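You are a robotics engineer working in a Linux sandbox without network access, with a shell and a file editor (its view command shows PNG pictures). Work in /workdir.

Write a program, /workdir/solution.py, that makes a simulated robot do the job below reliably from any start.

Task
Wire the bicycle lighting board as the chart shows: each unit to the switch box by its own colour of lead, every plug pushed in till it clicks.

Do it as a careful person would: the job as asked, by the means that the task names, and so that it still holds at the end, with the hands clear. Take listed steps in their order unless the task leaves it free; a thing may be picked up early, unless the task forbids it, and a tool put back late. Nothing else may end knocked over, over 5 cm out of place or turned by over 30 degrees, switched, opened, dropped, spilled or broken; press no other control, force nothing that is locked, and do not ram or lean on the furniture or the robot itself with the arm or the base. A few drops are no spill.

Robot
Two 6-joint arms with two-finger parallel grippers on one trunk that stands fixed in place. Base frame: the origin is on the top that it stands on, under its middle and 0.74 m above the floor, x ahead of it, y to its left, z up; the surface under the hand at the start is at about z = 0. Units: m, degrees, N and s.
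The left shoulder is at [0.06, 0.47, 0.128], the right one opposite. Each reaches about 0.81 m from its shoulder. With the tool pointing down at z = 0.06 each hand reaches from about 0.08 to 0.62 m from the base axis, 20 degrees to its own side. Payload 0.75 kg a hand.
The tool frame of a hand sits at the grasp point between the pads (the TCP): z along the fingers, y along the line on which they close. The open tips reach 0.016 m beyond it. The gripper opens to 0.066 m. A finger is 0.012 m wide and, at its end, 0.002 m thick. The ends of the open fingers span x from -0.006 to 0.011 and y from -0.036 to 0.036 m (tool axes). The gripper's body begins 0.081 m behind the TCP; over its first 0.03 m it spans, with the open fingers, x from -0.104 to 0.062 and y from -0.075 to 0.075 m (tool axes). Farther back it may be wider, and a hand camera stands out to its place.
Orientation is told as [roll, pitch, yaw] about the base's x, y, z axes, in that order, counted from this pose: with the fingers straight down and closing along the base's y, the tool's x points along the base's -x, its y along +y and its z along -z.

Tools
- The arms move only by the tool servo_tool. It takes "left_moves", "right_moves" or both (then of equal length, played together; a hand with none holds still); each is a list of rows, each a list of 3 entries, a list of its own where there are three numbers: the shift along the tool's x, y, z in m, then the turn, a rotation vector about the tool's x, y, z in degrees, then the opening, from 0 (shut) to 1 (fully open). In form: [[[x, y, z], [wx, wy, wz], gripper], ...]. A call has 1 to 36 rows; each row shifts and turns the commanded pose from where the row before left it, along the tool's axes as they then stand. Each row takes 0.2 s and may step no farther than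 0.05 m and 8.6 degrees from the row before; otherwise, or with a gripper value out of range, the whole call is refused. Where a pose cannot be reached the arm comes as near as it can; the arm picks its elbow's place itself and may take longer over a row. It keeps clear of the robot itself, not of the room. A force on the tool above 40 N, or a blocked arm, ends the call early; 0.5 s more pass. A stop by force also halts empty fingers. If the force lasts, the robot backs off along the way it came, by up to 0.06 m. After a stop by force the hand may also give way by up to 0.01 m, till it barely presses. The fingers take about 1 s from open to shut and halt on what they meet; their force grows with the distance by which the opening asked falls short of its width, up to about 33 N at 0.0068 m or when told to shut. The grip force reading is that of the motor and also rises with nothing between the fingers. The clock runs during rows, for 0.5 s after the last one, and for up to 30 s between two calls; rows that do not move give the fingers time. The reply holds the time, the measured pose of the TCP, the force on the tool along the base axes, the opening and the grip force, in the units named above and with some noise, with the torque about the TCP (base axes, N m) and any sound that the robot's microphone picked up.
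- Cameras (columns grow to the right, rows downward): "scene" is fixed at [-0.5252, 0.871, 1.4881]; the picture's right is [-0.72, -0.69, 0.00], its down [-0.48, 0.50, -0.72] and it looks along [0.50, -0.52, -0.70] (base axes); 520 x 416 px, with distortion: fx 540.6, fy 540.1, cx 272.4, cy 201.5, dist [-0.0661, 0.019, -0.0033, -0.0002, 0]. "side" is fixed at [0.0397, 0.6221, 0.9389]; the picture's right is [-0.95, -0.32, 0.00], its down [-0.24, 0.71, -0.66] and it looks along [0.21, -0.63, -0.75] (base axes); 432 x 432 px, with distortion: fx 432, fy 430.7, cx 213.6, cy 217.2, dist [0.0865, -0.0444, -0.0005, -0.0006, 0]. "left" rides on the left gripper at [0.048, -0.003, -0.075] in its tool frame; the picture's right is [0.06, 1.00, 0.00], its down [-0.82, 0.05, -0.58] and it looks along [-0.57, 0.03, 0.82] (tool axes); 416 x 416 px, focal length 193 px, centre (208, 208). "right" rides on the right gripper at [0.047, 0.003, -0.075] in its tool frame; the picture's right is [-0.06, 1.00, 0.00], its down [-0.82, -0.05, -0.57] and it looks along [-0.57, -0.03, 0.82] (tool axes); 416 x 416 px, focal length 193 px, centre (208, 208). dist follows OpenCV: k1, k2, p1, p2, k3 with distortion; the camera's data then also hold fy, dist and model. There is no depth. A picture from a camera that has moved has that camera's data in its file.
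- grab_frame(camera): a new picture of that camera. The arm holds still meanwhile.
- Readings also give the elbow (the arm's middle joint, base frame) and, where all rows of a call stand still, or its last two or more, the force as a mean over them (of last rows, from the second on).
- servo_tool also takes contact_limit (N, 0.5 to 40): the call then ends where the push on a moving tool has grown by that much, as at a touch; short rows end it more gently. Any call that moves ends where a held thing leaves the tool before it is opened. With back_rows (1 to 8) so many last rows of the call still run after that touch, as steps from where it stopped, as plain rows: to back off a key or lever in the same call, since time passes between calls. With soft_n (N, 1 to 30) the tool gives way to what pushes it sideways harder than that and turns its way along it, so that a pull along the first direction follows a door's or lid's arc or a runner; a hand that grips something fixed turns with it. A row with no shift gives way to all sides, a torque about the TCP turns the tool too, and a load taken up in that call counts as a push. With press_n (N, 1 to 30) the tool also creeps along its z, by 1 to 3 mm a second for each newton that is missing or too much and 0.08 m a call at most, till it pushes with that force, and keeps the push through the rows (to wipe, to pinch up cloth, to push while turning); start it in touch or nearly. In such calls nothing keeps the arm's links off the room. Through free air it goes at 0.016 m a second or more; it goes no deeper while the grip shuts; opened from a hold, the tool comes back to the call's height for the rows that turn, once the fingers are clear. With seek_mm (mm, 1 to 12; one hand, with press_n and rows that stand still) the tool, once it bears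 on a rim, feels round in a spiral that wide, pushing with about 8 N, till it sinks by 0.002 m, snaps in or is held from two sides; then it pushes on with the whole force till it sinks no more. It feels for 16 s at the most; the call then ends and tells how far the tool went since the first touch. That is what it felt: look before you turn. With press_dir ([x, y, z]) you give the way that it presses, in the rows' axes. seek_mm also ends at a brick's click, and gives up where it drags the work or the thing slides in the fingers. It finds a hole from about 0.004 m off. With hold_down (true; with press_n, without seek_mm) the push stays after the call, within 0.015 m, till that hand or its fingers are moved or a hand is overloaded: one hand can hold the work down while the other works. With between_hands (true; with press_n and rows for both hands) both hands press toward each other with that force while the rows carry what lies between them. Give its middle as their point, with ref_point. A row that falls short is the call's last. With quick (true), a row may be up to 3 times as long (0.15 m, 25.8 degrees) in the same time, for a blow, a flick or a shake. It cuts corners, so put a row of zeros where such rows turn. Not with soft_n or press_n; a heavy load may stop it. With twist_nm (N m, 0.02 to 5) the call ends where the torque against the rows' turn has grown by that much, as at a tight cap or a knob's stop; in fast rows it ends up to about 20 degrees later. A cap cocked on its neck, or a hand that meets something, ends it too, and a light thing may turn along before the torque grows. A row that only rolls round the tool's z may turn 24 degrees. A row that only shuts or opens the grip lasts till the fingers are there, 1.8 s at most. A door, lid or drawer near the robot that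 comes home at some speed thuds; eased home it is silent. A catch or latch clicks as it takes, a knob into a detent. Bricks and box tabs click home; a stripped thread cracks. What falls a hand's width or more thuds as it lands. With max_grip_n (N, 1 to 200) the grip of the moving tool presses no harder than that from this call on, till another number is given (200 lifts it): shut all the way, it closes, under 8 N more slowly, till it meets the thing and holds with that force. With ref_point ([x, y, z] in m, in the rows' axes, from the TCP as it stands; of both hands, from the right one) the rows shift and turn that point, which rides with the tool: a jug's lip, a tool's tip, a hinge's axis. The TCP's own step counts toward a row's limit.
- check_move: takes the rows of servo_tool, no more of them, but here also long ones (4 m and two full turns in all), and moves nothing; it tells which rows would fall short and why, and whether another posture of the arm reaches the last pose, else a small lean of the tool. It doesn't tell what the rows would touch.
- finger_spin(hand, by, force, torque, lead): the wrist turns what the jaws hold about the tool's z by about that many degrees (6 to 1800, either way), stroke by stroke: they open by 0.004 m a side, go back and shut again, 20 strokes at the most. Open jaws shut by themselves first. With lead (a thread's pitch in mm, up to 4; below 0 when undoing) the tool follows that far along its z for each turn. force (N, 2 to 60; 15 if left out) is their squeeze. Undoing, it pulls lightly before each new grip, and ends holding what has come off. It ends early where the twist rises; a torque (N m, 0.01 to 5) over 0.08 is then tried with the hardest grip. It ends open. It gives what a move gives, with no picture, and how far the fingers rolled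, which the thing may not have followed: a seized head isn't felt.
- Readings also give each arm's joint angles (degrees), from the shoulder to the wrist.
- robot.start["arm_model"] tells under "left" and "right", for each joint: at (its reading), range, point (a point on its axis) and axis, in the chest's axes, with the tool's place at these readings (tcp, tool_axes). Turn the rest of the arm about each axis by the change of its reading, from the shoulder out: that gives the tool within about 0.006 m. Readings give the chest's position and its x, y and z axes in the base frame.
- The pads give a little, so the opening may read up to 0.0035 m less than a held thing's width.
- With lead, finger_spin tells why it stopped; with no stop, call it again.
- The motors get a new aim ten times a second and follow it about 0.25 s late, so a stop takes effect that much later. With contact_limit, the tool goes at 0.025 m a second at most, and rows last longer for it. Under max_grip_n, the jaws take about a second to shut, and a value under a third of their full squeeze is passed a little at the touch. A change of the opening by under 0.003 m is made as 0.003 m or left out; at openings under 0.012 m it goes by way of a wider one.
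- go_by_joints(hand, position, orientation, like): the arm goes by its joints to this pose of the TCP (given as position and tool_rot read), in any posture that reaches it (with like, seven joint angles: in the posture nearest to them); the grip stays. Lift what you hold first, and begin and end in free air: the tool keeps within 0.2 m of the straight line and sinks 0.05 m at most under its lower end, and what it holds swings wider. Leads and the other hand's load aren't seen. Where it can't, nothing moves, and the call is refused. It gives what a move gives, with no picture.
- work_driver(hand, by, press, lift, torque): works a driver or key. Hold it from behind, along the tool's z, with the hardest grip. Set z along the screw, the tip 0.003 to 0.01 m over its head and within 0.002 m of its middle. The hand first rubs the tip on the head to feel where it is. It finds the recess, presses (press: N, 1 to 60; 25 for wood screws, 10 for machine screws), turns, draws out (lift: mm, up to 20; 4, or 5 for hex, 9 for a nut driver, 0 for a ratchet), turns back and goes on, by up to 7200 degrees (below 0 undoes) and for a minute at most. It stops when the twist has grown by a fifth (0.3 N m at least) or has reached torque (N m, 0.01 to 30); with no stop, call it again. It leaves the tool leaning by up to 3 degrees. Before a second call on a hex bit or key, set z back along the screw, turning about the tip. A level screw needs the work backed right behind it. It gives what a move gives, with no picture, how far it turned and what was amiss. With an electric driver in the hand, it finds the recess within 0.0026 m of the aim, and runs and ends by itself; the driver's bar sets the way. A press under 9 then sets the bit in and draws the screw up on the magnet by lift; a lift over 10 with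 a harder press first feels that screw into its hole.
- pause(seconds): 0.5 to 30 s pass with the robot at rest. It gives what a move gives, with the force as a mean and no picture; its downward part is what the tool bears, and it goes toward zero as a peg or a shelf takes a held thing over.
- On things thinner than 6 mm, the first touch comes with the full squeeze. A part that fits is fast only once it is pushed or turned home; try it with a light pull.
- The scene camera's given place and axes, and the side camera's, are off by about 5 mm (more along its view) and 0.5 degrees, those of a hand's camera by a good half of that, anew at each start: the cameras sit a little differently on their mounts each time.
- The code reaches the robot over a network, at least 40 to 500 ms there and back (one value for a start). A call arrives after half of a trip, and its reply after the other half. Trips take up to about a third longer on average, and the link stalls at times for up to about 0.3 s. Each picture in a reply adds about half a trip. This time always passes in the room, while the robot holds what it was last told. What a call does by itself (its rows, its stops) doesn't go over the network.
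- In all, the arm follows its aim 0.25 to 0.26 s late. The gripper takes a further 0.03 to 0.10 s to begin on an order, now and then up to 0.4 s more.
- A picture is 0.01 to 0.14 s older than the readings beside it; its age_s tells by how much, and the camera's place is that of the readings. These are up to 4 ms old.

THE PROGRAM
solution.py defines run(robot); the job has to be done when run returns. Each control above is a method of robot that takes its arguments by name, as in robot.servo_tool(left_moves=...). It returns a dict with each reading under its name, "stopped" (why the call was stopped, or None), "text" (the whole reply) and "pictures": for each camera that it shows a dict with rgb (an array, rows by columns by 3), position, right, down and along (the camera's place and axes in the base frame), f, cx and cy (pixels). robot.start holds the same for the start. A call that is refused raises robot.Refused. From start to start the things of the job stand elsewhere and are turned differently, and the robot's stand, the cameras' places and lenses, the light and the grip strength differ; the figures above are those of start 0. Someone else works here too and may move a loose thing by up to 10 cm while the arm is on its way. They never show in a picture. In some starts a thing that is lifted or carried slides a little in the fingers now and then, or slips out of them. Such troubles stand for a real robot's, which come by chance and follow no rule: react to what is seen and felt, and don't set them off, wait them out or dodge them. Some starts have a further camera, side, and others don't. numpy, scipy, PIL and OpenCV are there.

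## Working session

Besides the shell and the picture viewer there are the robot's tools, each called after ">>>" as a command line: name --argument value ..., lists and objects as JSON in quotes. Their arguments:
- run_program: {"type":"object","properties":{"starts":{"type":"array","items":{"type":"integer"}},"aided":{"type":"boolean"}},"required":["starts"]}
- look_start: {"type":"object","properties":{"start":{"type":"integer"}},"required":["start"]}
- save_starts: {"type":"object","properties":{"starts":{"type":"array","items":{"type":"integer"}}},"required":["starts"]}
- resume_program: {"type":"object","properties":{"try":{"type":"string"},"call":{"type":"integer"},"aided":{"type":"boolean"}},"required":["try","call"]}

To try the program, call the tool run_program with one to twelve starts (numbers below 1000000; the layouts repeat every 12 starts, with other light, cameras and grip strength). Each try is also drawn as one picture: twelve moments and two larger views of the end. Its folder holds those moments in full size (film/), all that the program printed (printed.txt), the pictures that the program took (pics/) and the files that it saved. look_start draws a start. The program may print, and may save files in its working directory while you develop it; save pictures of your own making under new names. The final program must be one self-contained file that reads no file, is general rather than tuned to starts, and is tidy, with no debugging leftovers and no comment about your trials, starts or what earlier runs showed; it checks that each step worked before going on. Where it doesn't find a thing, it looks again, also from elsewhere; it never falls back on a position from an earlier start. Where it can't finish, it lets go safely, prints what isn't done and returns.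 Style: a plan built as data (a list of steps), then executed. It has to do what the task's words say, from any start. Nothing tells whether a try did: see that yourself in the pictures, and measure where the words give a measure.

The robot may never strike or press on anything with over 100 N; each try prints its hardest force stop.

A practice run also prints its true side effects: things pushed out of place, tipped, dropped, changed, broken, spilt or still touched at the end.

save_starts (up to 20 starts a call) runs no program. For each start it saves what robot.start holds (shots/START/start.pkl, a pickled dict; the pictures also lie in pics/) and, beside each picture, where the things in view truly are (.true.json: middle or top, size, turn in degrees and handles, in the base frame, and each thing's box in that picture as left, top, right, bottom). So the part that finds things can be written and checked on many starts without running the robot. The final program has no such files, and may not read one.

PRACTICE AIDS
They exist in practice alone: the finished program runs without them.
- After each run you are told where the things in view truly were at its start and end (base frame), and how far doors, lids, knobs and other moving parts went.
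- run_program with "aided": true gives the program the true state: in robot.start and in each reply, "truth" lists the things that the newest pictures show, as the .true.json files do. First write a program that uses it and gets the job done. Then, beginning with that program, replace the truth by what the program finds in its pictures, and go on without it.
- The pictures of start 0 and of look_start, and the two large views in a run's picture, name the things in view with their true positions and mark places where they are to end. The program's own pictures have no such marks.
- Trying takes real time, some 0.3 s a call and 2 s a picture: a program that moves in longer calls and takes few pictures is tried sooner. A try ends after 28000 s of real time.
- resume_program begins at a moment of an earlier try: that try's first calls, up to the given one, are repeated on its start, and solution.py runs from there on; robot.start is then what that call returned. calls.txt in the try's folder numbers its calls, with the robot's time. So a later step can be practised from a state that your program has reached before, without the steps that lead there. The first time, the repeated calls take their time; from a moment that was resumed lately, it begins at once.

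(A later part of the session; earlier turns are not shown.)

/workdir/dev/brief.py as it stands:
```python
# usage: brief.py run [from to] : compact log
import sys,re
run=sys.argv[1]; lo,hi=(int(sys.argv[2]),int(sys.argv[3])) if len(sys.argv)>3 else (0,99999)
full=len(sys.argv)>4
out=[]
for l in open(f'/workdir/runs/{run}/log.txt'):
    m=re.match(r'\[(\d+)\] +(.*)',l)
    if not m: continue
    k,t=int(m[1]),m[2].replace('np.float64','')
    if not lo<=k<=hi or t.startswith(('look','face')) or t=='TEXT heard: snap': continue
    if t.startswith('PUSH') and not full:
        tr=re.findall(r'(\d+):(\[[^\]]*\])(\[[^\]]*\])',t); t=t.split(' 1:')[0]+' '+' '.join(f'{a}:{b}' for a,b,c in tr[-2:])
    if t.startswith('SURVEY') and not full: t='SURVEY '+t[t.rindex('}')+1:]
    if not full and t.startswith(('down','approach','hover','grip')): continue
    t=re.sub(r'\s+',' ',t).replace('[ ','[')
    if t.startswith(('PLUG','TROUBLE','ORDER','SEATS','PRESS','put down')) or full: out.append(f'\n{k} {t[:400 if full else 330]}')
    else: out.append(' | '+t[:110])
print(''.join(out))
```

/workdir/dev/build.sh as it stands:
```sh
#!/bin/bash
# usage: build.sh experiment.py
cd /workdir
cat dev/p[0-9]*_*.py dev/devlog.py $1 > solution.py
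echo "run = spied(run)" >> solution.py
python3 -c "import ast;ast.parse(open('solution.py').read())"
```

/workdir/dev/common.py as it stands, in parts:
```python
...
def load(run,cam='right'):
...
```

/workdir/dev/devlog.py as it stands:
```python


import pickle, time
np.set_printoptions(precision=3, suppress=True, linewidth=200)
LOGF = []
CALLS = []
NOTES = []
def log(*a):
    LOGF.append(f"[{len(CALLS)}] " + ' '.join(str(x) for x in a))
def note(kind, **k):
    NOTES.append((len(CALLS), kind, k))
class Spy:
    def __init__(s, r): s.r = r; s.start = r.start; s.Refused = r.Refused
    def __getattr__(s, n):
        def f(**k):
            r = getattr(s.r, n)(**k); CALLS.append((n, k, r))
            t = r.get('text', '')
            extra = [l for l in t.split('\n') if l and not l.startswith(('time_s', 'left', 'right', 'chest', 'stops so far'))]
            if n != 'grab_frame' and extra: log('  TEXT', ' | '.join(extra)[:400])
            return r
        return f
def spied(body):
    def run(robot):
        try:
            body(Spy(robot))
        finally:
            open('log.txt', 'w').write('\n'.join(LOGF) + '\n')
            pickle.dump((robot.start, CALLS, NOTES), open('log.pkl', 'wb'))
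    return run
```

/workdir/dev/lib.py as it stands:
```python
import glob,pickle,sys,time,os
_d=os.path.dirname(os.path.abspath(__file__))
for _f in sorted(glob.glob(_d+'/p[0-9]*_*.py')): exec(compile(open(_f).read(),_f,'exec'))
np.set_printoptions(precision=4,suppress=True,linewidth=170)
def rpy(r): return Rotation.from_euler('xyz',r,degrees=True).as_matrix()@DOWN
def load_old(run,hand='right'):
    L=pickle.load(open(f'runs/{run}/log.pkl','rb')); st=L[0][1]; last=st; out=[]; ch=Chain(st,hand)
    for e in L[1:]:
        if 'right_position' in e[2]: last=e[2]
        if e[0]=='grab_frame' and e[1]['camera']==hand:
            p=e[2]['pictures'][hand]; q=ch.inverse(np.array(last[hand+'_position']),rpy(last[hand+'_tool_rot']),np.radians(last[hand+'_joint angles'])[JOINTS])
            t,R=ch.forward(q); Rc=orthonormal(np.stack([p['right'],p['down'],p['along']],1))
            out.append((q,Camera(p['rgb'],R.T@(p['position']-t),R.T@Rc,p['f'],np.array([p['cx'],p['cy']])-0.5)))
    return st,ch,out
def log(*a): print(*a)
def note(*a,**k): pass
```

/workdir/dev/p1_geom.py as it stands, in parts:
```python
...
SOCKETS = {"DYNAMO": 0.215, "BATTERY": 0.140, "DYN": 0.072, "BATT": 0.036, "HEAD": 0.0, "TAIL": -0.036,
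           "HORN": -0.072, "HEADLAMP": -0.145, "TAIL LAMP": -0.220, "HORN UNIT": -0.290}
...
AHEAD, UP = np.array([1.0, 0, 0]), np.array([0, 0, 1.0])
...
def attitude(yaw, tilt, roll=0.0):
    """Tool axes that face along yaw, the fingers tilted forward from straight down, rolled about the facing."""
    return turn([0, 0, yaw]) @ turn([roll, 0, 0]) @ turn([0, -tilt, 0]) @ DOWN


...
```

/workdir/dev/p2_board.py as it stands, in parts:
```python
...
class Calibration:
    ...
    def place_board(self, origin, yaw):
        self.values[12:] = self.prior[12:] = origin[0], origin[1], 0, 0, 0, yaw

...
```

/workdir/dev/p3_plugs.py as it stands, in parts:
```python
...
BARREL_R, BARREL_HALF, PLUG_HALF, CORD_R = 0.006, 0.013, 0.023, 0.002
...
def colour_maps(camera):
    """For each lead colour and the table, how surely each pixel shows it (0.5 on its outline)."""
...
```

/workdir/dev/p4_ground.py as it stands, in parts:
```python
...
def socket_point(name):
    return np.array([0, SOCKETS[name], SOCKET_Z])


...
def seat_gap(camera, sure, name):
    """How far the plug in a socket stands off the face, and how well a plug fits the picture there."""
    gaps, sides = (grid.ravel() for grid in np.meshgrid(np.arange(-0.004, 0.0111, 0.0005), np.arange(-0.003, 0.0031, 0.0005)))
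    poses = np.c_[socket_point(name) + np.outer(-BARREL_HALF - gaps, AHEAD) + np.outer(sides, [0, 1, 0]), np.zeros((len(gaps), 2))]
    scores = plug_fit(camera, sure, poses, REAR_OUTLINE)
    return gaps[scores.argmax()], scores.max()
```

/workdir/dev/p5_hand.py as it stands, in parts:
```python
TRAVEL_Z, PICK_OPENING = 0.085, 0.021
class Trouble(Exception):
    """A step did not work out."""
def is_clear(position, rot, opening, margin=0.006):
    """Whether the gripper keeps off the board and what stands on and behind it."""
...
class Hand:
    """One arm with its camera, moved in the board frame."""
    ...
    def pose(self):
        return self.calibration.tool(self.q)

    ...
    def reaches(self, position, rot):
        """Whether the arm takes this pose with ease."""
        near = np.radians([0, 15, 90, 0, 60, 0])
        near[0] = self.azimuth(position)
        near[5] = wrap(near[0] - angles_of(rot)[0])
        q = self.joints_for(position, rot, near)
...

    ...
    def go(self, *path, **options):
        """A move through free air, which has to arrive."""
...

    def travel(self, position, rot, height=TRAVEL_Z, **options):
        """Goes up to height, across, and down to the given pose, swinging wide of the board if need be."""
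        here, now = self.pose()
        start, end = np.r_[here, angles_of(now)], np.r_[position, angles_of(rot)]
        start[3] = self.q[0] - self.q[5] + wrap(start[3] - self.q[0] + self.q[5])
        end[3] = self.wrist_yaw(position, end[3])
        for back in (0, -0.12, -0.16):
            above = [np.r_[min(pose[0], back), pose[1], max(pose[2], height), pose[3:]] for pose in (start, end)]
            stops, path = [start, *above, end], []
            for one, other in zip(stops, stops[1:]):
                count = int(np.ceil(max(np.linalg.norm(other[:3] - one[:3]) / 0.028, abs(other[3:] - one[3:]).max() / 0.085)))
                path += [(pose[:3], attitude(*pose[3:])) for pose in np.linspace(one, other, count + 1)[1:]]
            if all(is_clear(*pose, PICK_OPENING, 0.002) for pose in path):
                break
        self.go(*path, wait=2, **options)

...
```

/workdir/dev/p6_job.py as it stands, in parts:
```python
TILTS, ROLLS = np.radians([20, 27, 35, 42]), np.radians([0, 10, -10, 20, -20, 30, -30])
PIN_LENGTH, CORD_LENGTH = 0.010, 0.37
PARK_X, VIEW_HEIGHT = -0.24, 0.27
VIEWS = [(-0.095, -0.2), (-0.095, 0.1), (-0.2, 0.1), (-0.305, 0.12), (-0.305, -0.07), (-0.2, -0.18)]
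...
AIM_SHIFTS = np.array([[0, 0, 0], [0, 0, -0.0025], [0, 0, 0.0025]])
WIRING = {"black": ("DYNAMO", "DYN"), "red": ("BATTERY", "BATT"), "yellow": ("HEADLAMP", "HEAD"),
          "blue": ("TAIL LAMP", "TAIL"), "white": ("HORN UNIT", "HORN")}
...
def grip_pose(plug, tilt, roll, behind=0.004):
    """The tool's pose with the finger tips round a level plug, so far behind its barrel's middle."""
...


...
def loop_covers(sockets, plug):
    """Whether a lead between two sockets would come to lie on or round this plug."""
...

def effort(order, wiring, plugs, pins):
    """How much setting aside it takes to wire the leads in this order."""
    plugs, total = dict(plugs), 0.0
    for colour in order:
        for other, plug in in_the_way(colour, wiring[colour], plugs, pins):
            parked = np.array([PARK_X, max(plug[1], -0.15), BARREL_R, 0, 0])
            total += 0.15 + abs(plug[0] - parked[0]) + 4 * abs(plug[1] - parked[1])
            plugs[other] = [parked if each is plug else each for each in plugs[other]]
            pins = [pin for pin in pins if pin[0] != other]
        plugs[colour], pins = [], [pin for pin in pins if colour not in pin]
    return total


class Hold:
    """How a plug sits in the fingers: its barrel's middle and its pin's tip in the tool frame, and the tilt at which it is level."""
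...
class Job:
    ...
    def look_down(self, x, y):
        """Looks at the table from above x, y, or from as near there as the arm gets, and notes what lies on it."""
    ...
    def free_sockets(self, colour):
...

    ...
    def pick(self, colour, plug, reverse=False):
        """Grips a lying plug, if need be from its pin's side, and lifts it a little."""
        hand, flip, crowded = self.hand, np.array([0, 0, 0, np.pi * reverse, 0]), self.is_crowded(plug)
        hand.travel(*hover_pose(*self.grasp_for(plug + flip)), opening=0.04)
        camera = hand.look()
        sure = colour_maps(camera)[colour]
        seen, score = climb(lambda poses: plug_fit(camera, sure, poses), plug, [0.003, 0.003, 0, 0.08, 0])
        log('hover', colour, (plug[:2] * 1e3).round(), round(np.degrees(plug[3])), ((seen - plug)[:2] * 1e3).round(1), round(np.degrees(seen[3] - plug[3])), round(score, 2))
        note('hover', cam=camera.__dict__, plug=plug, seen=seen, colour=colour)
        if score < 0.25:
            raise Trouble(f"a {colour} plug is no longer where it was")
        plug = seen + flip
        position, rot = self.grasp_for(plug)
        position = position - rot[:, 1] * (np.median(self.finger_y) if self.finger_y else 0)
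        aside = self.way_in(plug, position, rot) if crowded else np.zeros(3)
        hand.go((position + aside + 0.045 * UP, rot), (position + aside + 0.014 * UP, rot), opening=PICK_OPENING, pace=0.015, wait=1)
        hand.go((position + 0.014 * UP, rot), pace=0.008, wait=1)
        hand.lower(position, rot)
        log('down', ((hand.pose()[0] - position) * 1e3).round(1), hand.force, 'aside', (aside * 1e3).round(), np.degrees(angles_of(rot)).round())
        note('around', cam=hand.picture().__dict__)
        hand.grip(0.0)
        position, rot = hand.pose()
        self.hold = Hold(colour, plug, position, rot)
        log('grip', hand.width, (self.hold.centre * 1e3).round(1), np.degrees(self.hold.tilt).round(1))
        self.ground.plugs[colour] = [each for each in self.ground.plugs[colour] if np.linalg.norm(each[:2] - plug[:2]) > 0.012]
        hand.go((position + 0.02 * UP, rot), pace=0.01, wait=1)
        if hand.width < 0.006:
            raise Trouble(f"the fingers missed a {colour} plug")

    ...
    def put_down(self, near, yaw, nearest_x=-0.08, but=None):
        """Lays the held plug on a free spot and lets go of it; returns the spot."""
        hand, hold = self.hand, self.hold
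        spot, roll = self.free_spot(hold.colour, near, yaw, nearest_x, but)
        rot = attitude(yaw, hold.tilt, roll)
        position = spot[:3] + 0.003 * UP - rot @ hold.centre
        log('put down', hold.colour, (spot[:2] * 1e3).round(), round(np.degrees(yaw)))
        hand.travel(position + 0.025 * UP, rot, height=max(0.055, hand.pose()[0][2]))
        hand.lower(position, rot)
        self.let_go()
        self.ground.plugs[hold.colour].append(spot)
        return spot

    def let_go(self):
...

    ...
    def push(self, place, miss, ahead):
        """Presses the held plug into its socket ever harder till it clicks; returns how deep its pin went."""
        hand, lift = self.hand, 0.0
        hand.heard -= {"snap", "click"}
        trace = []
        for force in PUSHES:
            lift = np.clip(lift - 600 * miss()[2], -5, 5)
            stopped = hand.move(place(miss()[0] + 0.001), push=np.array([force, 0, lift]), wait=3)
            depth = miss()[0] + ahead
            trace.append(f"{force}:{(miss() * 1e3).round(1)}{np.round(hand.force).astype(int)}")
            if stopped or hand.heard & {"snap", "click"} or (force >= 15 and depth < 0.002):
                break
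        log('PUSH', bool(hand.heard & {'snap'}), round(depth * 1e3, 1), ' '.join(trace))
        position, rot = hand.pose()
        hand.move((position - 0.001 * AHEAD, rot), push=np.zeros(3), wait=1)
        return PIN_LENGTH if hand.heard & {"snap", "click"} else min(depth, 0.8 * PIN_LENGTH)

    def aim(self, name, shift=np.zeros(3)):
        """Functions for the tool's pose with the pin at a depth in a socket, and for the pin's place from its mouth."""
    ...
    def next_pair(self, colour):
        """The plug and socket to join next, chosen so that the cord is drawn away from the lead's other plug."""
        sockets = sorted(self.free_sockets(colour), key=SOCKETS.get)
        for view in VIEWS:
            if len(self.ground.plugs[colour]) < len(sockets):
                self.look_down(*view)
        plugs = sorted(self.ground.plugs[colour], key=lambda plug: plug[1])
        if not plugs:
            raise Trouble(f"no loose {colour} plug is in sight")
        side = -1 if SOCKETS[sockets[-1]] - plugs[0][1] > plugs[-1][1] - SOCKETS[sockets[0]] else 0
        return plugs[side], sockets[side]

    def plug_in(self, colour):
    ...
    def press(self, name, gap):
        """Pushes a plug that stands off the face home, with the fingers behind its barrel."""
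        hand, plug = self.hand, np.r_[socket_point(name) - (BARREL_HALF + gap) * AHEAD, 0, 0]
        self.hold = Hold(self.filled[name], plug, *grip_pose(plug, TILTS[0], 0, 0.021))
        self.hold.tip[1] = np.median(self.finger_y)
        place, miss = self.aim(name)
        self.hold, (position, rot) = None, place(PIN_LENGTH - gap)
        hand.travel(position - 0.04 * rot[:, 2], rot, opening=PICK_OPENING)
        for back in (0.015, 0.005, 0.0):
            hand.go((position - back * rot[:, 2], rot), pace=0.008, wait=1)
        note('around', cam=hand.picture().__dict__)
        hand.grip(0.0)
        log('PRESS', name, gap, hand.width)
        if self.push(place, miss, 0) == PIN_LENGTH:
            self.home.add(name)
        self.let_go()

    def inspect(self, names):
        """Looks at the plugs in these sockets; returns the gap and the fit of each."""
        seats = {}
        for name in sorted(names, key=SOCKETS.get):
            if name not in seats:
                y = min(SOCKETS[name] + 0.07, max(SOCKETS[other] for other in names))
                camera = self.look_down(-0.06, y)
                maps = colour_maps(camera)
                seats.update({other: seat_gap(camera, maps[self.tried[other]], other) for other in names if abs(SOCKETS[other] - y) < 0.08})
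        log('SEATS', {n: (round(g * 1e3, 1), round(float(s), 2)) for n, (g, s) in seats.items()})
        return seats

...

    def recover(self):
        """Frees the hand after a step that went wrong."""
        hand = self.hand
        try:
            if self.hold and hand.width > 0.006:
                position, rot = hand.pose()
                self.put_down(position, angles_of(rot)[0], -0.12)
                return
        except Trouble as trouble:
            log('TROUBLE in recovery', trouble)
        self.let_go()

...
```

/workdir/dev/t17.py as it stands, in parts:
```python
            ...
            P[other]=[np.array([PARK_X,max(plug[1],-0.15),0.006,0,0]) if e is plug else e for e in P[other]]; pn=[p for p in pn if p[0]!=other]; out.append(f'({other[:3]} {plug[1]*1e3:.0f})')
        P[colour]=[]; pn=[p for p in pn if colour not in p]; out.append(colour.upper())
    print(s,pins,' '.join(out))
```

```bash
cd /workdir; cp -r dev /tmp/dev_014; python3 - <<'E'
import re
p='dev/p5_hand.py'; s=open(p).read()
s=s.replace('''    def travel(self, position, rot, height=TRAVEL_Z, **options):
        """Goes up to height, across, and down to the given pose, swinging wide of the board if need be."""''','''    def travel(self, position, rot, height=TRAVEL_Z, via=(), **options):
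        """Goes up to height, across by the points of via, and down to the given pose, swinging wide of the board if need be."""''')
s=s.replace('''            stops, path = [start, *above, end], []
''','''            between = [np.r_[point, angles] for point, angles in zip(via, np.linspace(start[3:], end[3:], len(via)))]
            stops, path = [start, above[0], *between, above[1], end], []
''')
open(p,'w').write(s)

p='dev/p6_job.py'; s=open(p).read()
s=s.replace("PIN_LENGTH, CORD_LENGTH = 0.010, 0.37\n","PIN_LENGTH, CORD_LENGTH, SPAN = 0.010, 0.37, 0.285\n")
s=s.replace('''def effort(order, wiring, plugs, pins):
    """How much setting aside it takes to wire the leads in this order."""
    plugs, total = dict(plugs), 0.0
    for colour in order:
''','''def anchor_of(name):
    """Where the cord leaves a plug that sits in this socket."""
    return socket_point(name) - (2 * PLUG_HALF - PIN_LENGTH) * AHEAD


def dragged(plug, name):
    """Where a lying plug ends when the other end of its lead goes into this socket, and how far it is dragged."""
    pull = np.r_[anchor_of(name)[:2] - plug[:2], 0, 0, 0]
    way = max(np.linalg.norm(pull) - SPAN, 0)
    return plug + way * pull / np.linalg.norm(pull), way


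def first_pair(plugs, sockets):
    """The plug to take first, its socket, and the plug left lying: the cord is drawn away from that one without dragging it far."""
    plugs, sockets = sorted(plugs, key=lambda plug: plug[1]), sorted(sockets, key=SOCKETS.get)
    ahead, behind = (-1, 0) if SOCKETS[sockets[-1]] - plugs[0][1] > plugs[-1][1] - SOCKETS[sockets[0]] else (0, -1)
    return plugs[ahead], sockets[ahead if dragged(plugs[behind], sockets[ahead])[1] < 0.02 else behind], plugs[behind]


def arch(start, end, anchor):
    """Points on a way that leads round behind a seated plug, so high that the cord between the two hangs free."""
    polar = [(np.linalg.norm((point - anchor)[:2]), np.arctan2(point[1] - anchor[1], anchor[0] - point[0])) for point in (start, end)]
    return [anchor + [-radius * np.cos(angle), radius * np.sin(angle), np.sqrt(np.clip(0.265 ** 2 - radius ** 2, 0.04 ** 2, 0.17 ** 2))]
            for radius, angle in np.linspace(*polar, 12)[1:]]


def effort(order, wiring, plugs, pins):
    """How much setting aside and dragging it takes to wire the leads in this order."""
    plugs, total = dict(plugs), 0.0
    for done, colour in enumerate(order):
        if len(plugs[colour]) == 2:
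            _, name, twin = first_pair(plugs[colour], wiring[colour])
            twin, way = dragged(twin, name)
            total += 20 * way * sum(loop_covers(wiring[other], twin) for other in order[:done])
''')
s=s.replace('''        sockets = sorted(self.free_sockets(colour), key=SOCKETS.get)
        for view in VIEWS:
            if len(self.ground.plugs[colour]) < len(sockets):
                self.look_down(*view)
        plugs = sorted(self.ground.plugs[colour], key=lambda plug: plug[1])
        if not plugs:
            raise Trouble(f"no loose {colour} plug is in sight")
        side = -1 if SOCKETS[sockets[-1]] - plugs[0][1] > plugs[-1][1] - SOCKETS[sockets[0]] else 0
        return plugs[side], sockets[side]
''','''        sockets = self.free_sockets(colour)
        for view in VIEWS:
            if len(self.ground.plugs[colour]) < len(sockets):
                self.look_down(*view)
        if not self.ground.plugs[colour]:
            raise Trouble(f"no loose {colour} plug is in sight")
        return first_pair(self.ground.plugs[colour], sockets)[:2]
''')
s=s.replace('''"""The plug and socket to join next, chosen so that the cord is drawn away from the lead's other plug."""''','''"""The plug and the socket to join next."""''')
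s=s.replace('''        hand, hold = self.hand, self.hold
        for shift in AIM_SHIFTS:
            place, miss = self.aim(name, shift)
            position, rot = place(-0.09)
            hand.travel(position + 0.025 * UP, rot)
''','''        hand, hold = self.hand, self.hold
        anchors = [anchor_of(other) for other in self.wiring[hold.colour] if other in self.filled]
        for shift in AIM_SHIFTS:
            place, miss = self.aim(name, shift)
            here, (position, rot) = hand.pose()[0], place(-0.09)
            crosses = anchors and (here[1] - anchors[0][1]) * (position[1] - anchors[0][1]) < 0
            hand.travel(position + 0.025 * UP, rot, via=arch(here, position, anchors[0]) if crosses else ())
            log('carried', bool(crosses))
''')
s=s.replace('''        hand.go((position + aside + 0.045 * UP, rot), (position + aside + 0.014 * UP, rot), opening=PICK_OPENING, pace=0.015, wait=1)
        hand.go((position + 0.014 * UP, rot), pace=0.008, wait=1)
''','''        hand.go((position + aside + 0.045 * UP, rot), (position + aside + 0.02 * UP, rot), opening=PICK_OPENING, pace=0.015, wait=1)
        hand.go((position + 0.02 * UP, rot), (position + 0.014 * UP, rot), pace=0.008, wait=1)
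''')
s=s.replace('''            if stopped or hand.heard & {"snap", "click"} or (force >= 15 and depth < 0.002):
''','''            if stopped or hand.heard & {"snap", "click"} or (force >= 15 and depth < 0.002) or depth > 1.6 * PIN_LENGTH:
''')
s=s.replace('''        self.hold = Hold(self.filled[name], plug, *grip_pose(plug, TILTS[0], 0, 0.021))
''','''        position, rot = grip_pose(plug, TILTS[0], 0, 0.021)
        self.hold = Hold(self.filled[name], plug, position + 0.006 * rot[:, 2], rot)
''')
s=s.replace('''        if self.push(place, miss, 0) == PIN_LENGTH:
            self.home.add(name)
        self.let_go()
''','''        if hand.width > 0.002:
            self.push(place, miss, 0)
        self.let_go()
''')
a=s.index('    def inspect(self'); b=s.index('    def recover(self')
s=s[:a]+'''    def seat(self, name, camera):
        """How far the plug in a socket stands off the face, or None; a doubtful one is also looked at from both sides."""
        views = [seat_gap(camera, colour_maps(camera)[self.tried[name]], name)]
        if views[0][0] > SEATED_GAP or views[0][1] < 0.45:
            cameras = [self.look_down(-0.06, SOCKETS[name] + side) for side in (-0.06, 0.05)]
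            views += [seat_gap(camera, colour_maps(camera)[self.tried[name]], name) for camera in cameras]
        gap, score = np.median(views, 0)
        log('SEAT', name, [(round(float(g) * 1e3, 1), round(float(s), 2)) for g, s in views])
        return gap if score > 0.25 and gap < 0.9 * PIN_LENGTH else None

    def check(self):
        """Makes sure that every plug put in so far is still there, and presses home those that stand off."""
        self.hand.heard.discard("pop")
        gaps, missing, seen_to = {}, [], -np.inf
        for name in sorted(self.tried, key=SOCKETS.get):
            if SOCKETS[name] > seen_to:
                y = min(SOCKETS[name] + 0.07, max(SOCKETS[other] for other in self.tried))
                camera, seen_to = self.look_down(-0.06, y), y + 0.08
            gaps[name] = self.seat(name, camera)
        for name, gap in gaps.items():
            while gap is not None and gap > SEATED_GAP and self.count["press", name] < 4:
                self.count["press", name] += 1
                self.press(name, gap)
                gap = self.seat(name, self.look_down(-0.06, SOCKETS[name]))
            self.home.discard(name)
            if gap is None:
                missing += [name] if self.filled.pop(name, None) else []
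                continue
            self.filled[name] = self.tried[name]
            if gap <= SEATED_GAP:
                self.home.add(name)
        if missing:
            raise Trouble("no plug is in " + ", ".join(missing))

'''+s[b:]
s=s.replace("Hold(self.filled[name], plug","Hold(self.tried[name], plug")
s=s.replace("PARK_X, VIEW_HEIGHT","SEATED_GAP = 0.0022\nPARK_X, VIEW_HEIGHT",1)
open(p,'w').write(s)
p='dev/brief.py'; s=open(p).read()
s=s.replace("if not full and t.startswith(('down','approach','hover','grip')): continue","if not full and (t.startswith(('down','approach','hover','grip')) or t in('crowd [0, 0]','carried False','SURVEY []')): continue\n    if not full and t.startswith('SEAT ') and t.count('(')==1: t=t[5:]")
s=s.replace("'SEATS'","'SEAT'")
open(p,'w').write(s)
p='dev/t17.py'; s=open(p).read()
s=s.replace("        P[colour]=[];","        _,nm,tw=first_pair(P[colour],WIRING[colour]); w=dragged(tw,nm)[1]\n        P[colour]=[];").replace("out.append(colour.upper())","out.append(f'{colour.upper()}>{nm}:{w*1e3:.0f}')")
open(p,'w').write(s)
E
python3 dev/t17.py 2>&1 | cut -c1-330
```

```text
0 [('blue', 'black')] (blu 235) (blu 171) BLACK>DYN:0 (whi 15) RED>BATT:79 (whi -39) YELLOW>HEAD:0 BLUE>TAIL:54 WHITE>HORN:0
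1 [] (blu 202) (blu 138) BLACK>DYNAMO:0 RED>BATT:45 (whi -8) (whi -70) YELLOW>HEAD:0 BLUE>TAIL:28 WHITE>HORN:0
2 [('red', 'yellow')] (blu 217) (blu 154) BLACK>DYNAMO:0 RED>BATT:0 (yel -103) (yel -165) WHITE>HORN UNIT:0 YELLOW>HEAD:0 BLUE>TAIL:40
3 [('red', 'yellow')] (blu 193) (blu 135) BLACK>DYNAMO:0 RED>BATT:0 (yel -101) (yel -165) WHITE>HORN UNIT:9 YELLOW>HEAD:0 BLUE>TAIL:22
4 [] (bla 104) (bla 40) (whi 9) RED>BATT:20 (whi -54) YELLOW>HEAD:0 BLUE>TAIL:0 BLACK>DYNAMO:0 WHITE>HORN:0
5 [] (blu 197) (blu 140) BLACK>DYNAMO:0 (whi 7) RED>BATT:83 (whi -56) YELLOW>HEAD:0 BLUE>TAIL:25 WHITE>HORN:0
6 [('white', 'yellow')] (blu 189) BLACK>DYNAMO:0 RED>BATT:53 (whi 1) (whi -63) YELLOW>HEAD:0 BLUE>TAIL:7 WHITE>HORN:0
7 [] (bla 92) (bla 38) RED>BATT:68 WHITE>HORN UNIT:3 YELLOW>HEADLAMP:0 BLUE>TAIL:0 BLACK>DYNAMO:0
8 [] (blu 155) (blu 92) BLACK>DYNAMO:0 (whi 9) RED>BATT:29 (yel -157) WHITE>HORN:0 YELLOW>HEAD:0 BLUE>TAIL:0
9 [('white', 'yellow')] (blu 186) BLACK>DYNAMO:0 (whi 17) RED>BATT:0 (yel -99) WHITE>HORN:0 YELLOW>HEADLAMP:0 BLUE>TAIL:1
10 [('blue', 'black'), ('white', 'black')] (blu 145) (blu 82) (whi -12) (whi -70) BLACK>DYNAMO:0 RED>BATT:57 YELLOW>HEAD:0 BLUE>TAIL:0 WHITE>HORN:0
11 [] (blu 243) (blu 184) BLACK>DYNAMO:0 RED>BATT:81 (whi -2) (whi -66) YELLOW>HEAD:0 BLUE>TAIL:61 WHITE>HORN:0
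```

```bash
cd /workdir; dev/build.sh dev/e0.py; cat > dev/t19.py <<'E'
from mosaic import *
st,C,N=pickle.load(open('/workdir/runs/014_start12/log.pkl','rb'))
class R: start=st
for face in (0.4215,0.4715):
  h=Hand(R,'right'); h.calibration.place_board(np.array([face,-0.156,0]),0)
  for nm,a,yaw,b,anc in [('red',(-0.12,-0.24,0.03),-80,(-0.113,0.14,0.05),'BATT'),('blue',(-0.22,0.18,0.03),135,(-0.113,-0.22,0.05),'TAIL'),('white',(-0.235,0.015,0.03),20,(-0.113,-0.29,0.05),'HORN')]:
    pts=arch(np.array(a),np.array(b),anchor_of(anc))
    print(nm,[((p*1e3).round().astype(int).tolist(),bool(h.reaches(p,attitude(np.radians(y),np.radians(20))) and is_clear(p,attitude(np.radians(y),np.radians(20)),0.02))) for p,y in zip(pts,np.linspace(yaw,0,11))])
E
python3 dev/t19.py
```

```text
red [([-166, -205, 85], True), ([-203, -163, 98], True), ([-228, -117, 146], True), ([-241, -69, 175], True), ([-244, -22, 198], True), ([-237, 22, 215], True), ([-222, 60, 215], True), ([-199, 92, 215], True), ([-172, 116, 215], True), ([-143, 132, 215], True), ([-113, 140, 215], True)]
blue [([-251, 138, 85], True), ([-272, 91, 85], True), ([-284, 43, 92], True), ([-287, -5, 124], True), ([-281, -51, 145], True), ([-267, -94, 162], True), ([-245, -133, 176], True), ([-217, -165, 189], True), ([-185, -191, 200], True), ([-150, -209, 210], True), ([-113, -220, 215], True)]
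white [([-247, -15, 195], True), ([-254, -47, 193], True), ([-257, -80, 191], True), ([-254, -113, 189], True), ([-247, -145, 187], True), ([-235, -177, 185], True), ([-218, -206, 183], True), ([-197, -232, 181], True), ([-172, -256, 179], True), ([-144, -275, 177], True), ([-113, -290, 175], True)]
red [([-166, -205, 85], True), ([-203, -163, 98], True), ([-228, -117, 146], True), ([-241, -69, 175], True), ([-244, -22, 198], True), ([-237, 22, 215], True), ([-222, 60, 215], True), ([-199, 92, 215], True), ([-172, 116, 215], True), ([-143, 132, 215], True), ([-113, 140, 215], True)]
blue [([-251, 138, 85], True), ([-272, 91, 85], True), ([-284, 43, 92], True), ([-287, -5, 124], True), ([-281, -51, 145], True), ([-267, -94, 162], True), ([-245, -133, 176], True), ([-217, -165, 189], True), ([-185, -191, 200], True), ([-150, -209, 210], True), ([-113, -220, 215], True)]
white [([-247, -15, 195], True), ([-254, -47, 193], True), ([-257, -80, 191], True), ([-254, -113, 189], True), ([-247, -145, 187], True), ([-235, -177, 185], True), ([-218, -206, 183], True), ([-197, -232, 181], True), ([-172, -256, 179], True), ([-144, -275, 177], True), ([-113, -290, 175], True)]
```

>>> run_program --starts '[24,26,23]' --aided true

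```text
start 24: the program ran to its end; ended at 1606 s after 1025 calls; force stops 0; side effects: none; picture: runs/015_start24/film.png
truly, at the start (base frame, m): blue lead middle [0.184, 0.035, 0.004]; blue plug middle [0.279, 0.079, 0.006], turned 98.0 degrees; blue plug middle [0.286, 0.015, 0.006], turned 98.0 degrees; black lead middle [0.263, 0.034, 0.003]; black plug middle [0.367, 0.021, 0.006], turned 65.0 degrees; black plug middle [0.34, -0.037, 0.006], turned 65.0 degrees; white lead middle [0.237, -0.114, 0.003]; white plug middle [0.338, -0.141, 0.006], turned 57.0 degrees; white plug middle [0.303, -0.195, 0.006], turned 57.0 degrees; yellow lead middle [0.202, -0.274, 0.003]; yellow plug middle [0.305, -0.254, 0.006], turned 83.0 degrees; yellow plug middle [0.297, -0.318, 0.006], turned 83.0 degrees; red lead middle [0.261, -0.452, 0.003]; red plug middle [0.359, -0.419, 0.006], turned 91.0 degrees; red plug middle [0.36, -0.483, 0.006], turned 91.0 degrees; bell leaflet middle [0.572, 0.37, 0.133], turned -90.0 degrees
truly, at the end (base frame, m): blue lead middle [0.328, -0.298, 0.026]; blue plug middle [0.4, -0.375, 0.046], turned 90.0 degrees; blue plug middle [0.4, -0.191, 0.045], turned 90.0 degrees; black lead middle [0.155, 0.012, 0.003]; black plug middle [0.292, 0.057, 0.006], turned 95.0 degrees; black plug middle [0.178, -0.092, 0.006], turned 81.0 degrees; white lead middle [0.083, -0.169, 0.003]; white plug middle [0.183, -0.131, 0.006], turned 92.0 degrees; white plug middle [0.18, -0.19, 0.006], turned 97.0 degrees; yellow lead middle [0.309, -0.224, 0.023]; yellow plug middle [0.4, -0.155, 0.045], turned 90.0 degrees; yellow plug middle [0.4, -0.3, 0.045], turned 90.0 degrees; red lead middle [0.3, -0.063, 0.013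]; red plug middle [0.4, -0.119, 0.045], turned 89.0 degrees; red plug middle [0.358, -0.048, 0.006], turned -82.0 degrees; bell leaflet middle [0.572, 0.37, 0.133], turned -90.0 degrees
Not plugged in: DYNAMO, BATTERY, DYN, HORN, HORN UNIT

start 26: the program ran to its end; ended at 800 s after 540 calls; force stops 0; side effects: none; picture: runs/015_start26/film.png
truly, at the start (base frame, m): blue lead middle [0.218, 0.015, 0.003]; blue plug middle [0.311, 0.061, 0.006], turned 98.0 degrees; blue plug middle [0.32, -0.002, 0.006], turned 98.0 degrees; black lead middle [0.195, -0.099, 0.003]; black plug middle [0.287, -0.048, 0.006], turned 101.0 degrees; black plug middle [0.299, -0.111, 0.006], turned 101.0 degrees; white lead middle [0.237, -0.214, 0.003]; white plug middle [0.332, -0.17, 0.006], turned 97.0 degrees; white plug middle [0.34, -0.233, 0.006], turned 97.0 degrees; yellow lead middle [0.179, -0.318, 0.003]; yellow plug middle [0.265, -0.259, 0.006], turned 107.0 degrees; yellow plug middle [0.284, -0.321, 0.006], turned 106.0 degrees; red lead middle [0.257, -0.331, 0.004]; red plug middle [0.35, -0.283, 0.006], turned 100.0 degrees; red plug middle [0.361, -0.347, 0.006], turned 100.0 degrees; bell leaflet middle [0.572, 0.37, 0.133], turned -90.0 degrees
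truly, at the end (base frame, m): blue lead middle [0.326, -0.292, 0.024]; blue plug middle [0.4, -0.375, 0.045], turned 90.0 degrees; blue plug middle [0.4, -0.191, 0.045], turned 90.0 degrees; black lead middle [0.308, -0.01, 0.023]; black plug middle [0.4, 0.06, 0.045], turned 91.0 degrees; black plug middle [0.4, -0.083, 0.045], turned 90.0 degrees; white lead middle [0.322, -0.335, 0.024]; white plug middle [0.4, -0.227, 0.045], turned 90.0 degrees; white plug middle [0.4, -0.445, 0.045], turned 90.0 degrees; yellow lead middle [0.326, -0.245, 0.049]; yellow plug middle [0.4, -0.3, 0.045], turned -89.0 degrees; yellow plug middle [0.4, -0.155, 0.045], turned 90.0 degrees; red lead middle [0.321, -0.055, 0.028]; red plug middle [0.4, -0.119, 0.045], turned 90.0 degrees; red plug middle [0.4, -0.015, 0.046], turned 91.0 degrees; bell leaflet middle [0.572, 0.37, 0.133], turned -90.0 degrees

start 23: the program ran to its end; ended at 792 s after 568 calls; force stops 0; side effects: none; picture: runs/015_start23/film.png
truly, at the start (base frame, m): blue lead middle [0.215, 0.018, 0.003]; blue plug middle [0.293, 0.087, 0.006], turned 114.0 degrees; blue plug middle [0.319, 0.028, 0.006], turned 114.0 degrees; black lead middle [0.244, -0.106, 0.003]; black plug middle [0.332, -0.049, 0.006], turned 105.0 degrees; black plug middle [0.348, -0.111, 0.006], turned 105.0 degrees; white lead middle [0.192, -0.183, 0.003]; white plug middle [0.293, -0.158, 0.006], turned 88.0 degrees; white plug middle [0.289, -0.222, 0.006], turned 86.0 degrees; yellow lead middle [0.273, -0.315, 0.003]; yellow plug middle [0.373, -0.284, 0.006], turned 89.0 degrees; yellow plug middle [0.372, -0.348, 0.006], turned 89.0 degrees; red lead middle [0.258, -0.468, 0.003]; red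 plug middle [0.351, -0.421, 0.006], turned 98.0 degrees; red plug middle [0.36, -0.485, 0.006], turned 98.0 degrees; thumb lever middle [0.246, 0.386, 0.056], turned to -0.0 degrees (shut 0.0, open 24.0)
truly, at the end (base frame, m): blue lead middle [0.334, -0.302, 0.024]; blue plug middle [0.4, -0.375, 0.045], turned 90.0 degrees; blue plug middle [0.4, -0.191, 0.046], turned 91.0 degrees; black lead middle [0.308, -0.011, 0.024]; black plug middle [0.4, 0.06, 0.045], turned 92.0 degrees; black plug middle [0.4, -0.083, 0.045], turned 90.0 degrees; white lead middle [0.333, -0.342, 0.026]; white plug middle [0.4, -0.445, 0.045], turned 90.0 degrees; white plug middle [0.399, -0.227, 0.046], turned 90.0 degrees; yellow lead middle [0.31, -0.225, 0.023]; yellow plug middle [0.4, -0.155, 0.045], turned 89.0 degrees; yellow plug middle [0.4, -0.3, 0.045], turned 91.0 degrees; red lead middle [0.322, -0.054, 0.027]; red plug middle [0.399, -0.119, 0.046], turned 90.0 degrees; red plug middle [0.4, -0.015, 0.046], turned 90.0 degrees; thumb lever middle [0.246, 0.386, 0.056], turned to -0.0 degrees (shut 0.0, open 24.0)
truly, parts that move: thumb lever turns from 0 (shut) to 24 (open) degrees: -0 at the start, -0 to -0 on the way, -0 at the end
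```

```bash
cd /workdir; python3 dev/brief.py 015_start24 | cut -c1-330 | head -70
```

```text
 | SURVEY []
29 ORDER ['red', 'yellow', 'blue', 'black', 'white']
43 put down black [-235. 115.] 0
65 put down white [-235. 15.] -3 | SURVEY []
85 PLUG red BATT | in hand [0.3 -1. ] -0.6 0.42 0.0107 | in hand [0.3 -1. ] -0.6 0.41 0.0107 | PUSH True 9.7 11:[4.7 0.4 -0.4] 13:[9.3 0.2 0.4]
127 PLUG red BATTERY | in hand [-0.4 -1.2] -4.7 0.5 0.0107 | carried True | in hand [-0.3 -1.2] -5.5 0.42 0.0107 | TEXT stopped in row 4 (right hand): the arm was blocked; the commanded pose is now the measured one | PUSH False 6.5 19:[6.3 0.3 1.7] 22:[6.8 0.6 2.4] | BATT [(0.0, 0.65)]
168 SEAT BATTERY [(5.5, 0.6), (5.0, 0.62), (5.0, 0.57)]
174 PRESS BATTERY 0.005000000000000001 0.0041 | TEXT stopped in row 4 (right hand): the arm was blocked; the commanded pose is now the measured one | PUSH False 5.5 19:[5.4 -0.6 0.2] 22:[5.5 0.1 1.3]
194 SEAT BATTERY [(5.0, 0.59), (5.5, 0.6), (5.0, 0.59)]
200 PRESS BATTERY 0.005000000000000001 0.0044 | TEXT stopped in row 4 (right hand): the arm was blocked; the commanded pose is now the measured one | PUSH False 6.9 19:[6.6 0.9 3.1] 22:[6.9 2.5 3.8]
220 SEAT BATTERY [(6.0, 0.6), (6.5, 0.62), (6.0, 0.6)]
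226 PRESS BATTERY 0.006 0.0033 | TEXT stopped in row 4 (right hand): the arm was blocked; the commanded pose is now the measured one | PUSH False 5.3 19:[6. 2.1 1.4] 22:[5.3 2.6 1.7]
246 SEAT BATTERY [(3.0, 0.26), (5.5, 0.04), (8.5, 0.24)]
246 TROUBLE no plug is in BATTERY | SURVEY []
260 ORDER ['red', 'yellow', 'blue', 'black', 'white']
260 PLUG red BATTERY | in hand [4.5 -1. ] -2.0 0.27 0.0104 | in hand [1.2 -1.2] 11.0 0.25 0.0104 | PUSH False 23.6 22:[7. 0.9 3.7] 25:[22.4 -5.7 5.1] | BATT [(0.0, 0.65)]
302 SEAT BATTERY [(-3.5, 0.0), (-3.0, 0.01), (4.5, 0.06)]
302 TROUBLE no plug is in BATTERY | SURVEY []
316 ORDER ['red', 'yellow', 'blue', 'black', 'white']
316 PLUG red BATTERY | in hand [3.2 -1.3] -2.0 0.29 0.0107 | in hand [2.1 -1.2] 0.2 0.25 0.0107 | TEXT stopped in row 3 (right hand): the arm was blocked; the commanded pose is now the measured one | PUSH False 8.6 22:[4.5 0.3 0.1] 25:[6.5 0.6 1.7] | BATT [(0.0, 0.66)]
358 SEAT BATTERY [(-3.0, 0.0), (8.5, 0.0), (-1.0, 0.0)]
358 TROUBLE no plug is in BATTERY | SURVEY []
372 ORDER ['red', 'yellow', 'blue', 'black', 'white']
372 PLUG red BATTERY
374 TROUBLE a red plug is no longer where it was | SURVEY []
388 ORDER ['red', 'yellow', 'blue', 'black', 'white']
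388 PLUG red BATTERY
390 TROUBLE a red plug is no longer where it was | SURVEY []
404 ORDER ['red', 'yellow', 'blue', 'black', 'white']
404 PLUG red BATTERY
406 TROUBLE a red plug is no longer where it was | SURVEY []
420 ORDER ['red', 'yellow', 'blue', 'black', 'white']
420 PLUG red BATTERY
422 TROUBLE a red plug is no longer where it was | SURVEY []
436 ORDER ['red', 'yellow', 'blue', 'black', 'white']
436 PLUG red BATTERY | in hand [3.8 -1.9] -3.2 0.24 0.0107 | in hand [4.1 -1.4] -4.9 0.23 0.0107 | TEXT stopped in row 3 (right hand): the arm was blocked; the commanded pose is now the measured one | PUSH False 13.5 22:[7.3 0.2 3.9] 25:[9.4 0.4 4.6] | BATT [(0.0, 0.66)]
478 SEAT BATTERY [(3.0, 0.0), (-4.0, 0.0), (-3.5, 0.0)]
478 TROUBLE no plug is in BATTERY | SURVEY []
492 ORDER ['red', 'yellow', 'blue', 'black', 'white']
492 PLUG red BATTERY | in hand [7.7 -1.7] -7.9 0.24 0.0107 | in hand [5. -0.7] -2.3 0.24 0.0107 | PUSH False 17.9 19:[3.3 1.3 2.2] 22:[12.9 0.3 8.4] | BATT [(0.0, 0.66)]
532 SEAT BATTERY [(-0.5, 0.0), (-4.0, 0.0), (-3.5, 0.0)]
532 TROUBLE no plug is in BATTERY | SURVEY []
546 ORDER ['red', 'yellow', 'blue', 'black', 'white']
546 PLUG red BATTERY | in hand [8.7 -2.3] -9.4 0.29 0.0104
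560 TROUBLE the red plug does not sit well in the fingers
560 put down red [-125. 65.] 67 | SURVEY [('blue', 'black')]
580 ORDER ['red', 'yellow', 'blue', 'black', 'white']
580 PLUG red BATTERY | crowd [0, 15] | crowd [0, 15] | in hand [1.9 -1.1] 3.7 0.46 0.0107 | in hand [0.4 -1.2] 11.1 0.43 0.0107 | PUSH True 9.6 19:[5.4 0.1 0.6] 22:[9.2 -0.5 0.5] | SURVEY []
641 put down white [-235. -35.] 0 | SURVEY []
661 PLUG yellow HEAD | in hand [-0.3 -1. ] -2.7 0.47 0.0107 | in hand [0.2 -1.1] -0.3 0.43 0.0107 | PUSH True 10.6 13:[6.1 0.4 -1.2] 15:[10.4 -0.1 -0.5]
699 PLUG yellow HEADLAMP | in hand [-0.9 -1. ] -1.8 0.51 0.0107 | in hand [-0.4 -1. ] -2.5 0.39 0.0107 | PUSH True 10.6 15:[6.9 0.4 -0.9] 17:[11.1 0.1 1.4] | SURVEY [('blue', 'black')]
744 PLUG blue TAIL | in hand [0.4 -1.2] -2.1 0.34 0.0107 | in hand [0.5 -1. ] -3.9 0.46 0.0107 | PUSH True 9.6 13:[5. 0.6 -0.3] 15:[9.1 0.2 0.1]
782 PLUG blue TAIL LAMP | in hand [1.8 -1.3] -1.2 0.47 0.0107 | carried True | in hand [1.6 -1.2] -2.4 0.47 0.0107 | PUSH True 9.4 13:[3.7 0.3 -0.3] 15:[7.8 0.3 1.1] | SURVEY []
826 PLUG black DYNAMO | TEXT heard: pop | in hand [-0.3 -1.4] -0.9 0.24 0.0107
842 TROUBLE a plug was pulled out
842 put down black [-125. 215.] 0 | TAIL LAMP [(-0.5, 0.72)] | HEADLAMP [(0.5, 0.6)] | TAIL [(-0.5, 0.69)] | HEAD [(0.0, 0.61)] | BATT [(0.0, 0.6)]
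860 SEAT BATTERY [(-4.0, 0.0), (-2.5, 0.0), (-1.5, 0.0)]
860 TROUBLE no plug is in BATTERY | SURVEY []
874 ORDER ['red', 'black', 'white'] | crowd [0, 33]
888 put down black [-235. 65.] -6 | SURVEY []
908 PLUG red BATTERY
910 TROUBLE a red plug is no longer where it was | SURVEY []
924 ORDER ['red', 'black', 'white']
924 PLUG red BATTERY
926 TROUBLE a red plug is no longer where it was | SURVEY []
940 ORDER ['red', 'black', 'white']
940 PLUG red BATTERY
942 TROUBLE a red plug is no longer where it was | SURVEY []
956 ORDER ['red', 'black', 'white']
956 PLUG red BATTERY
```

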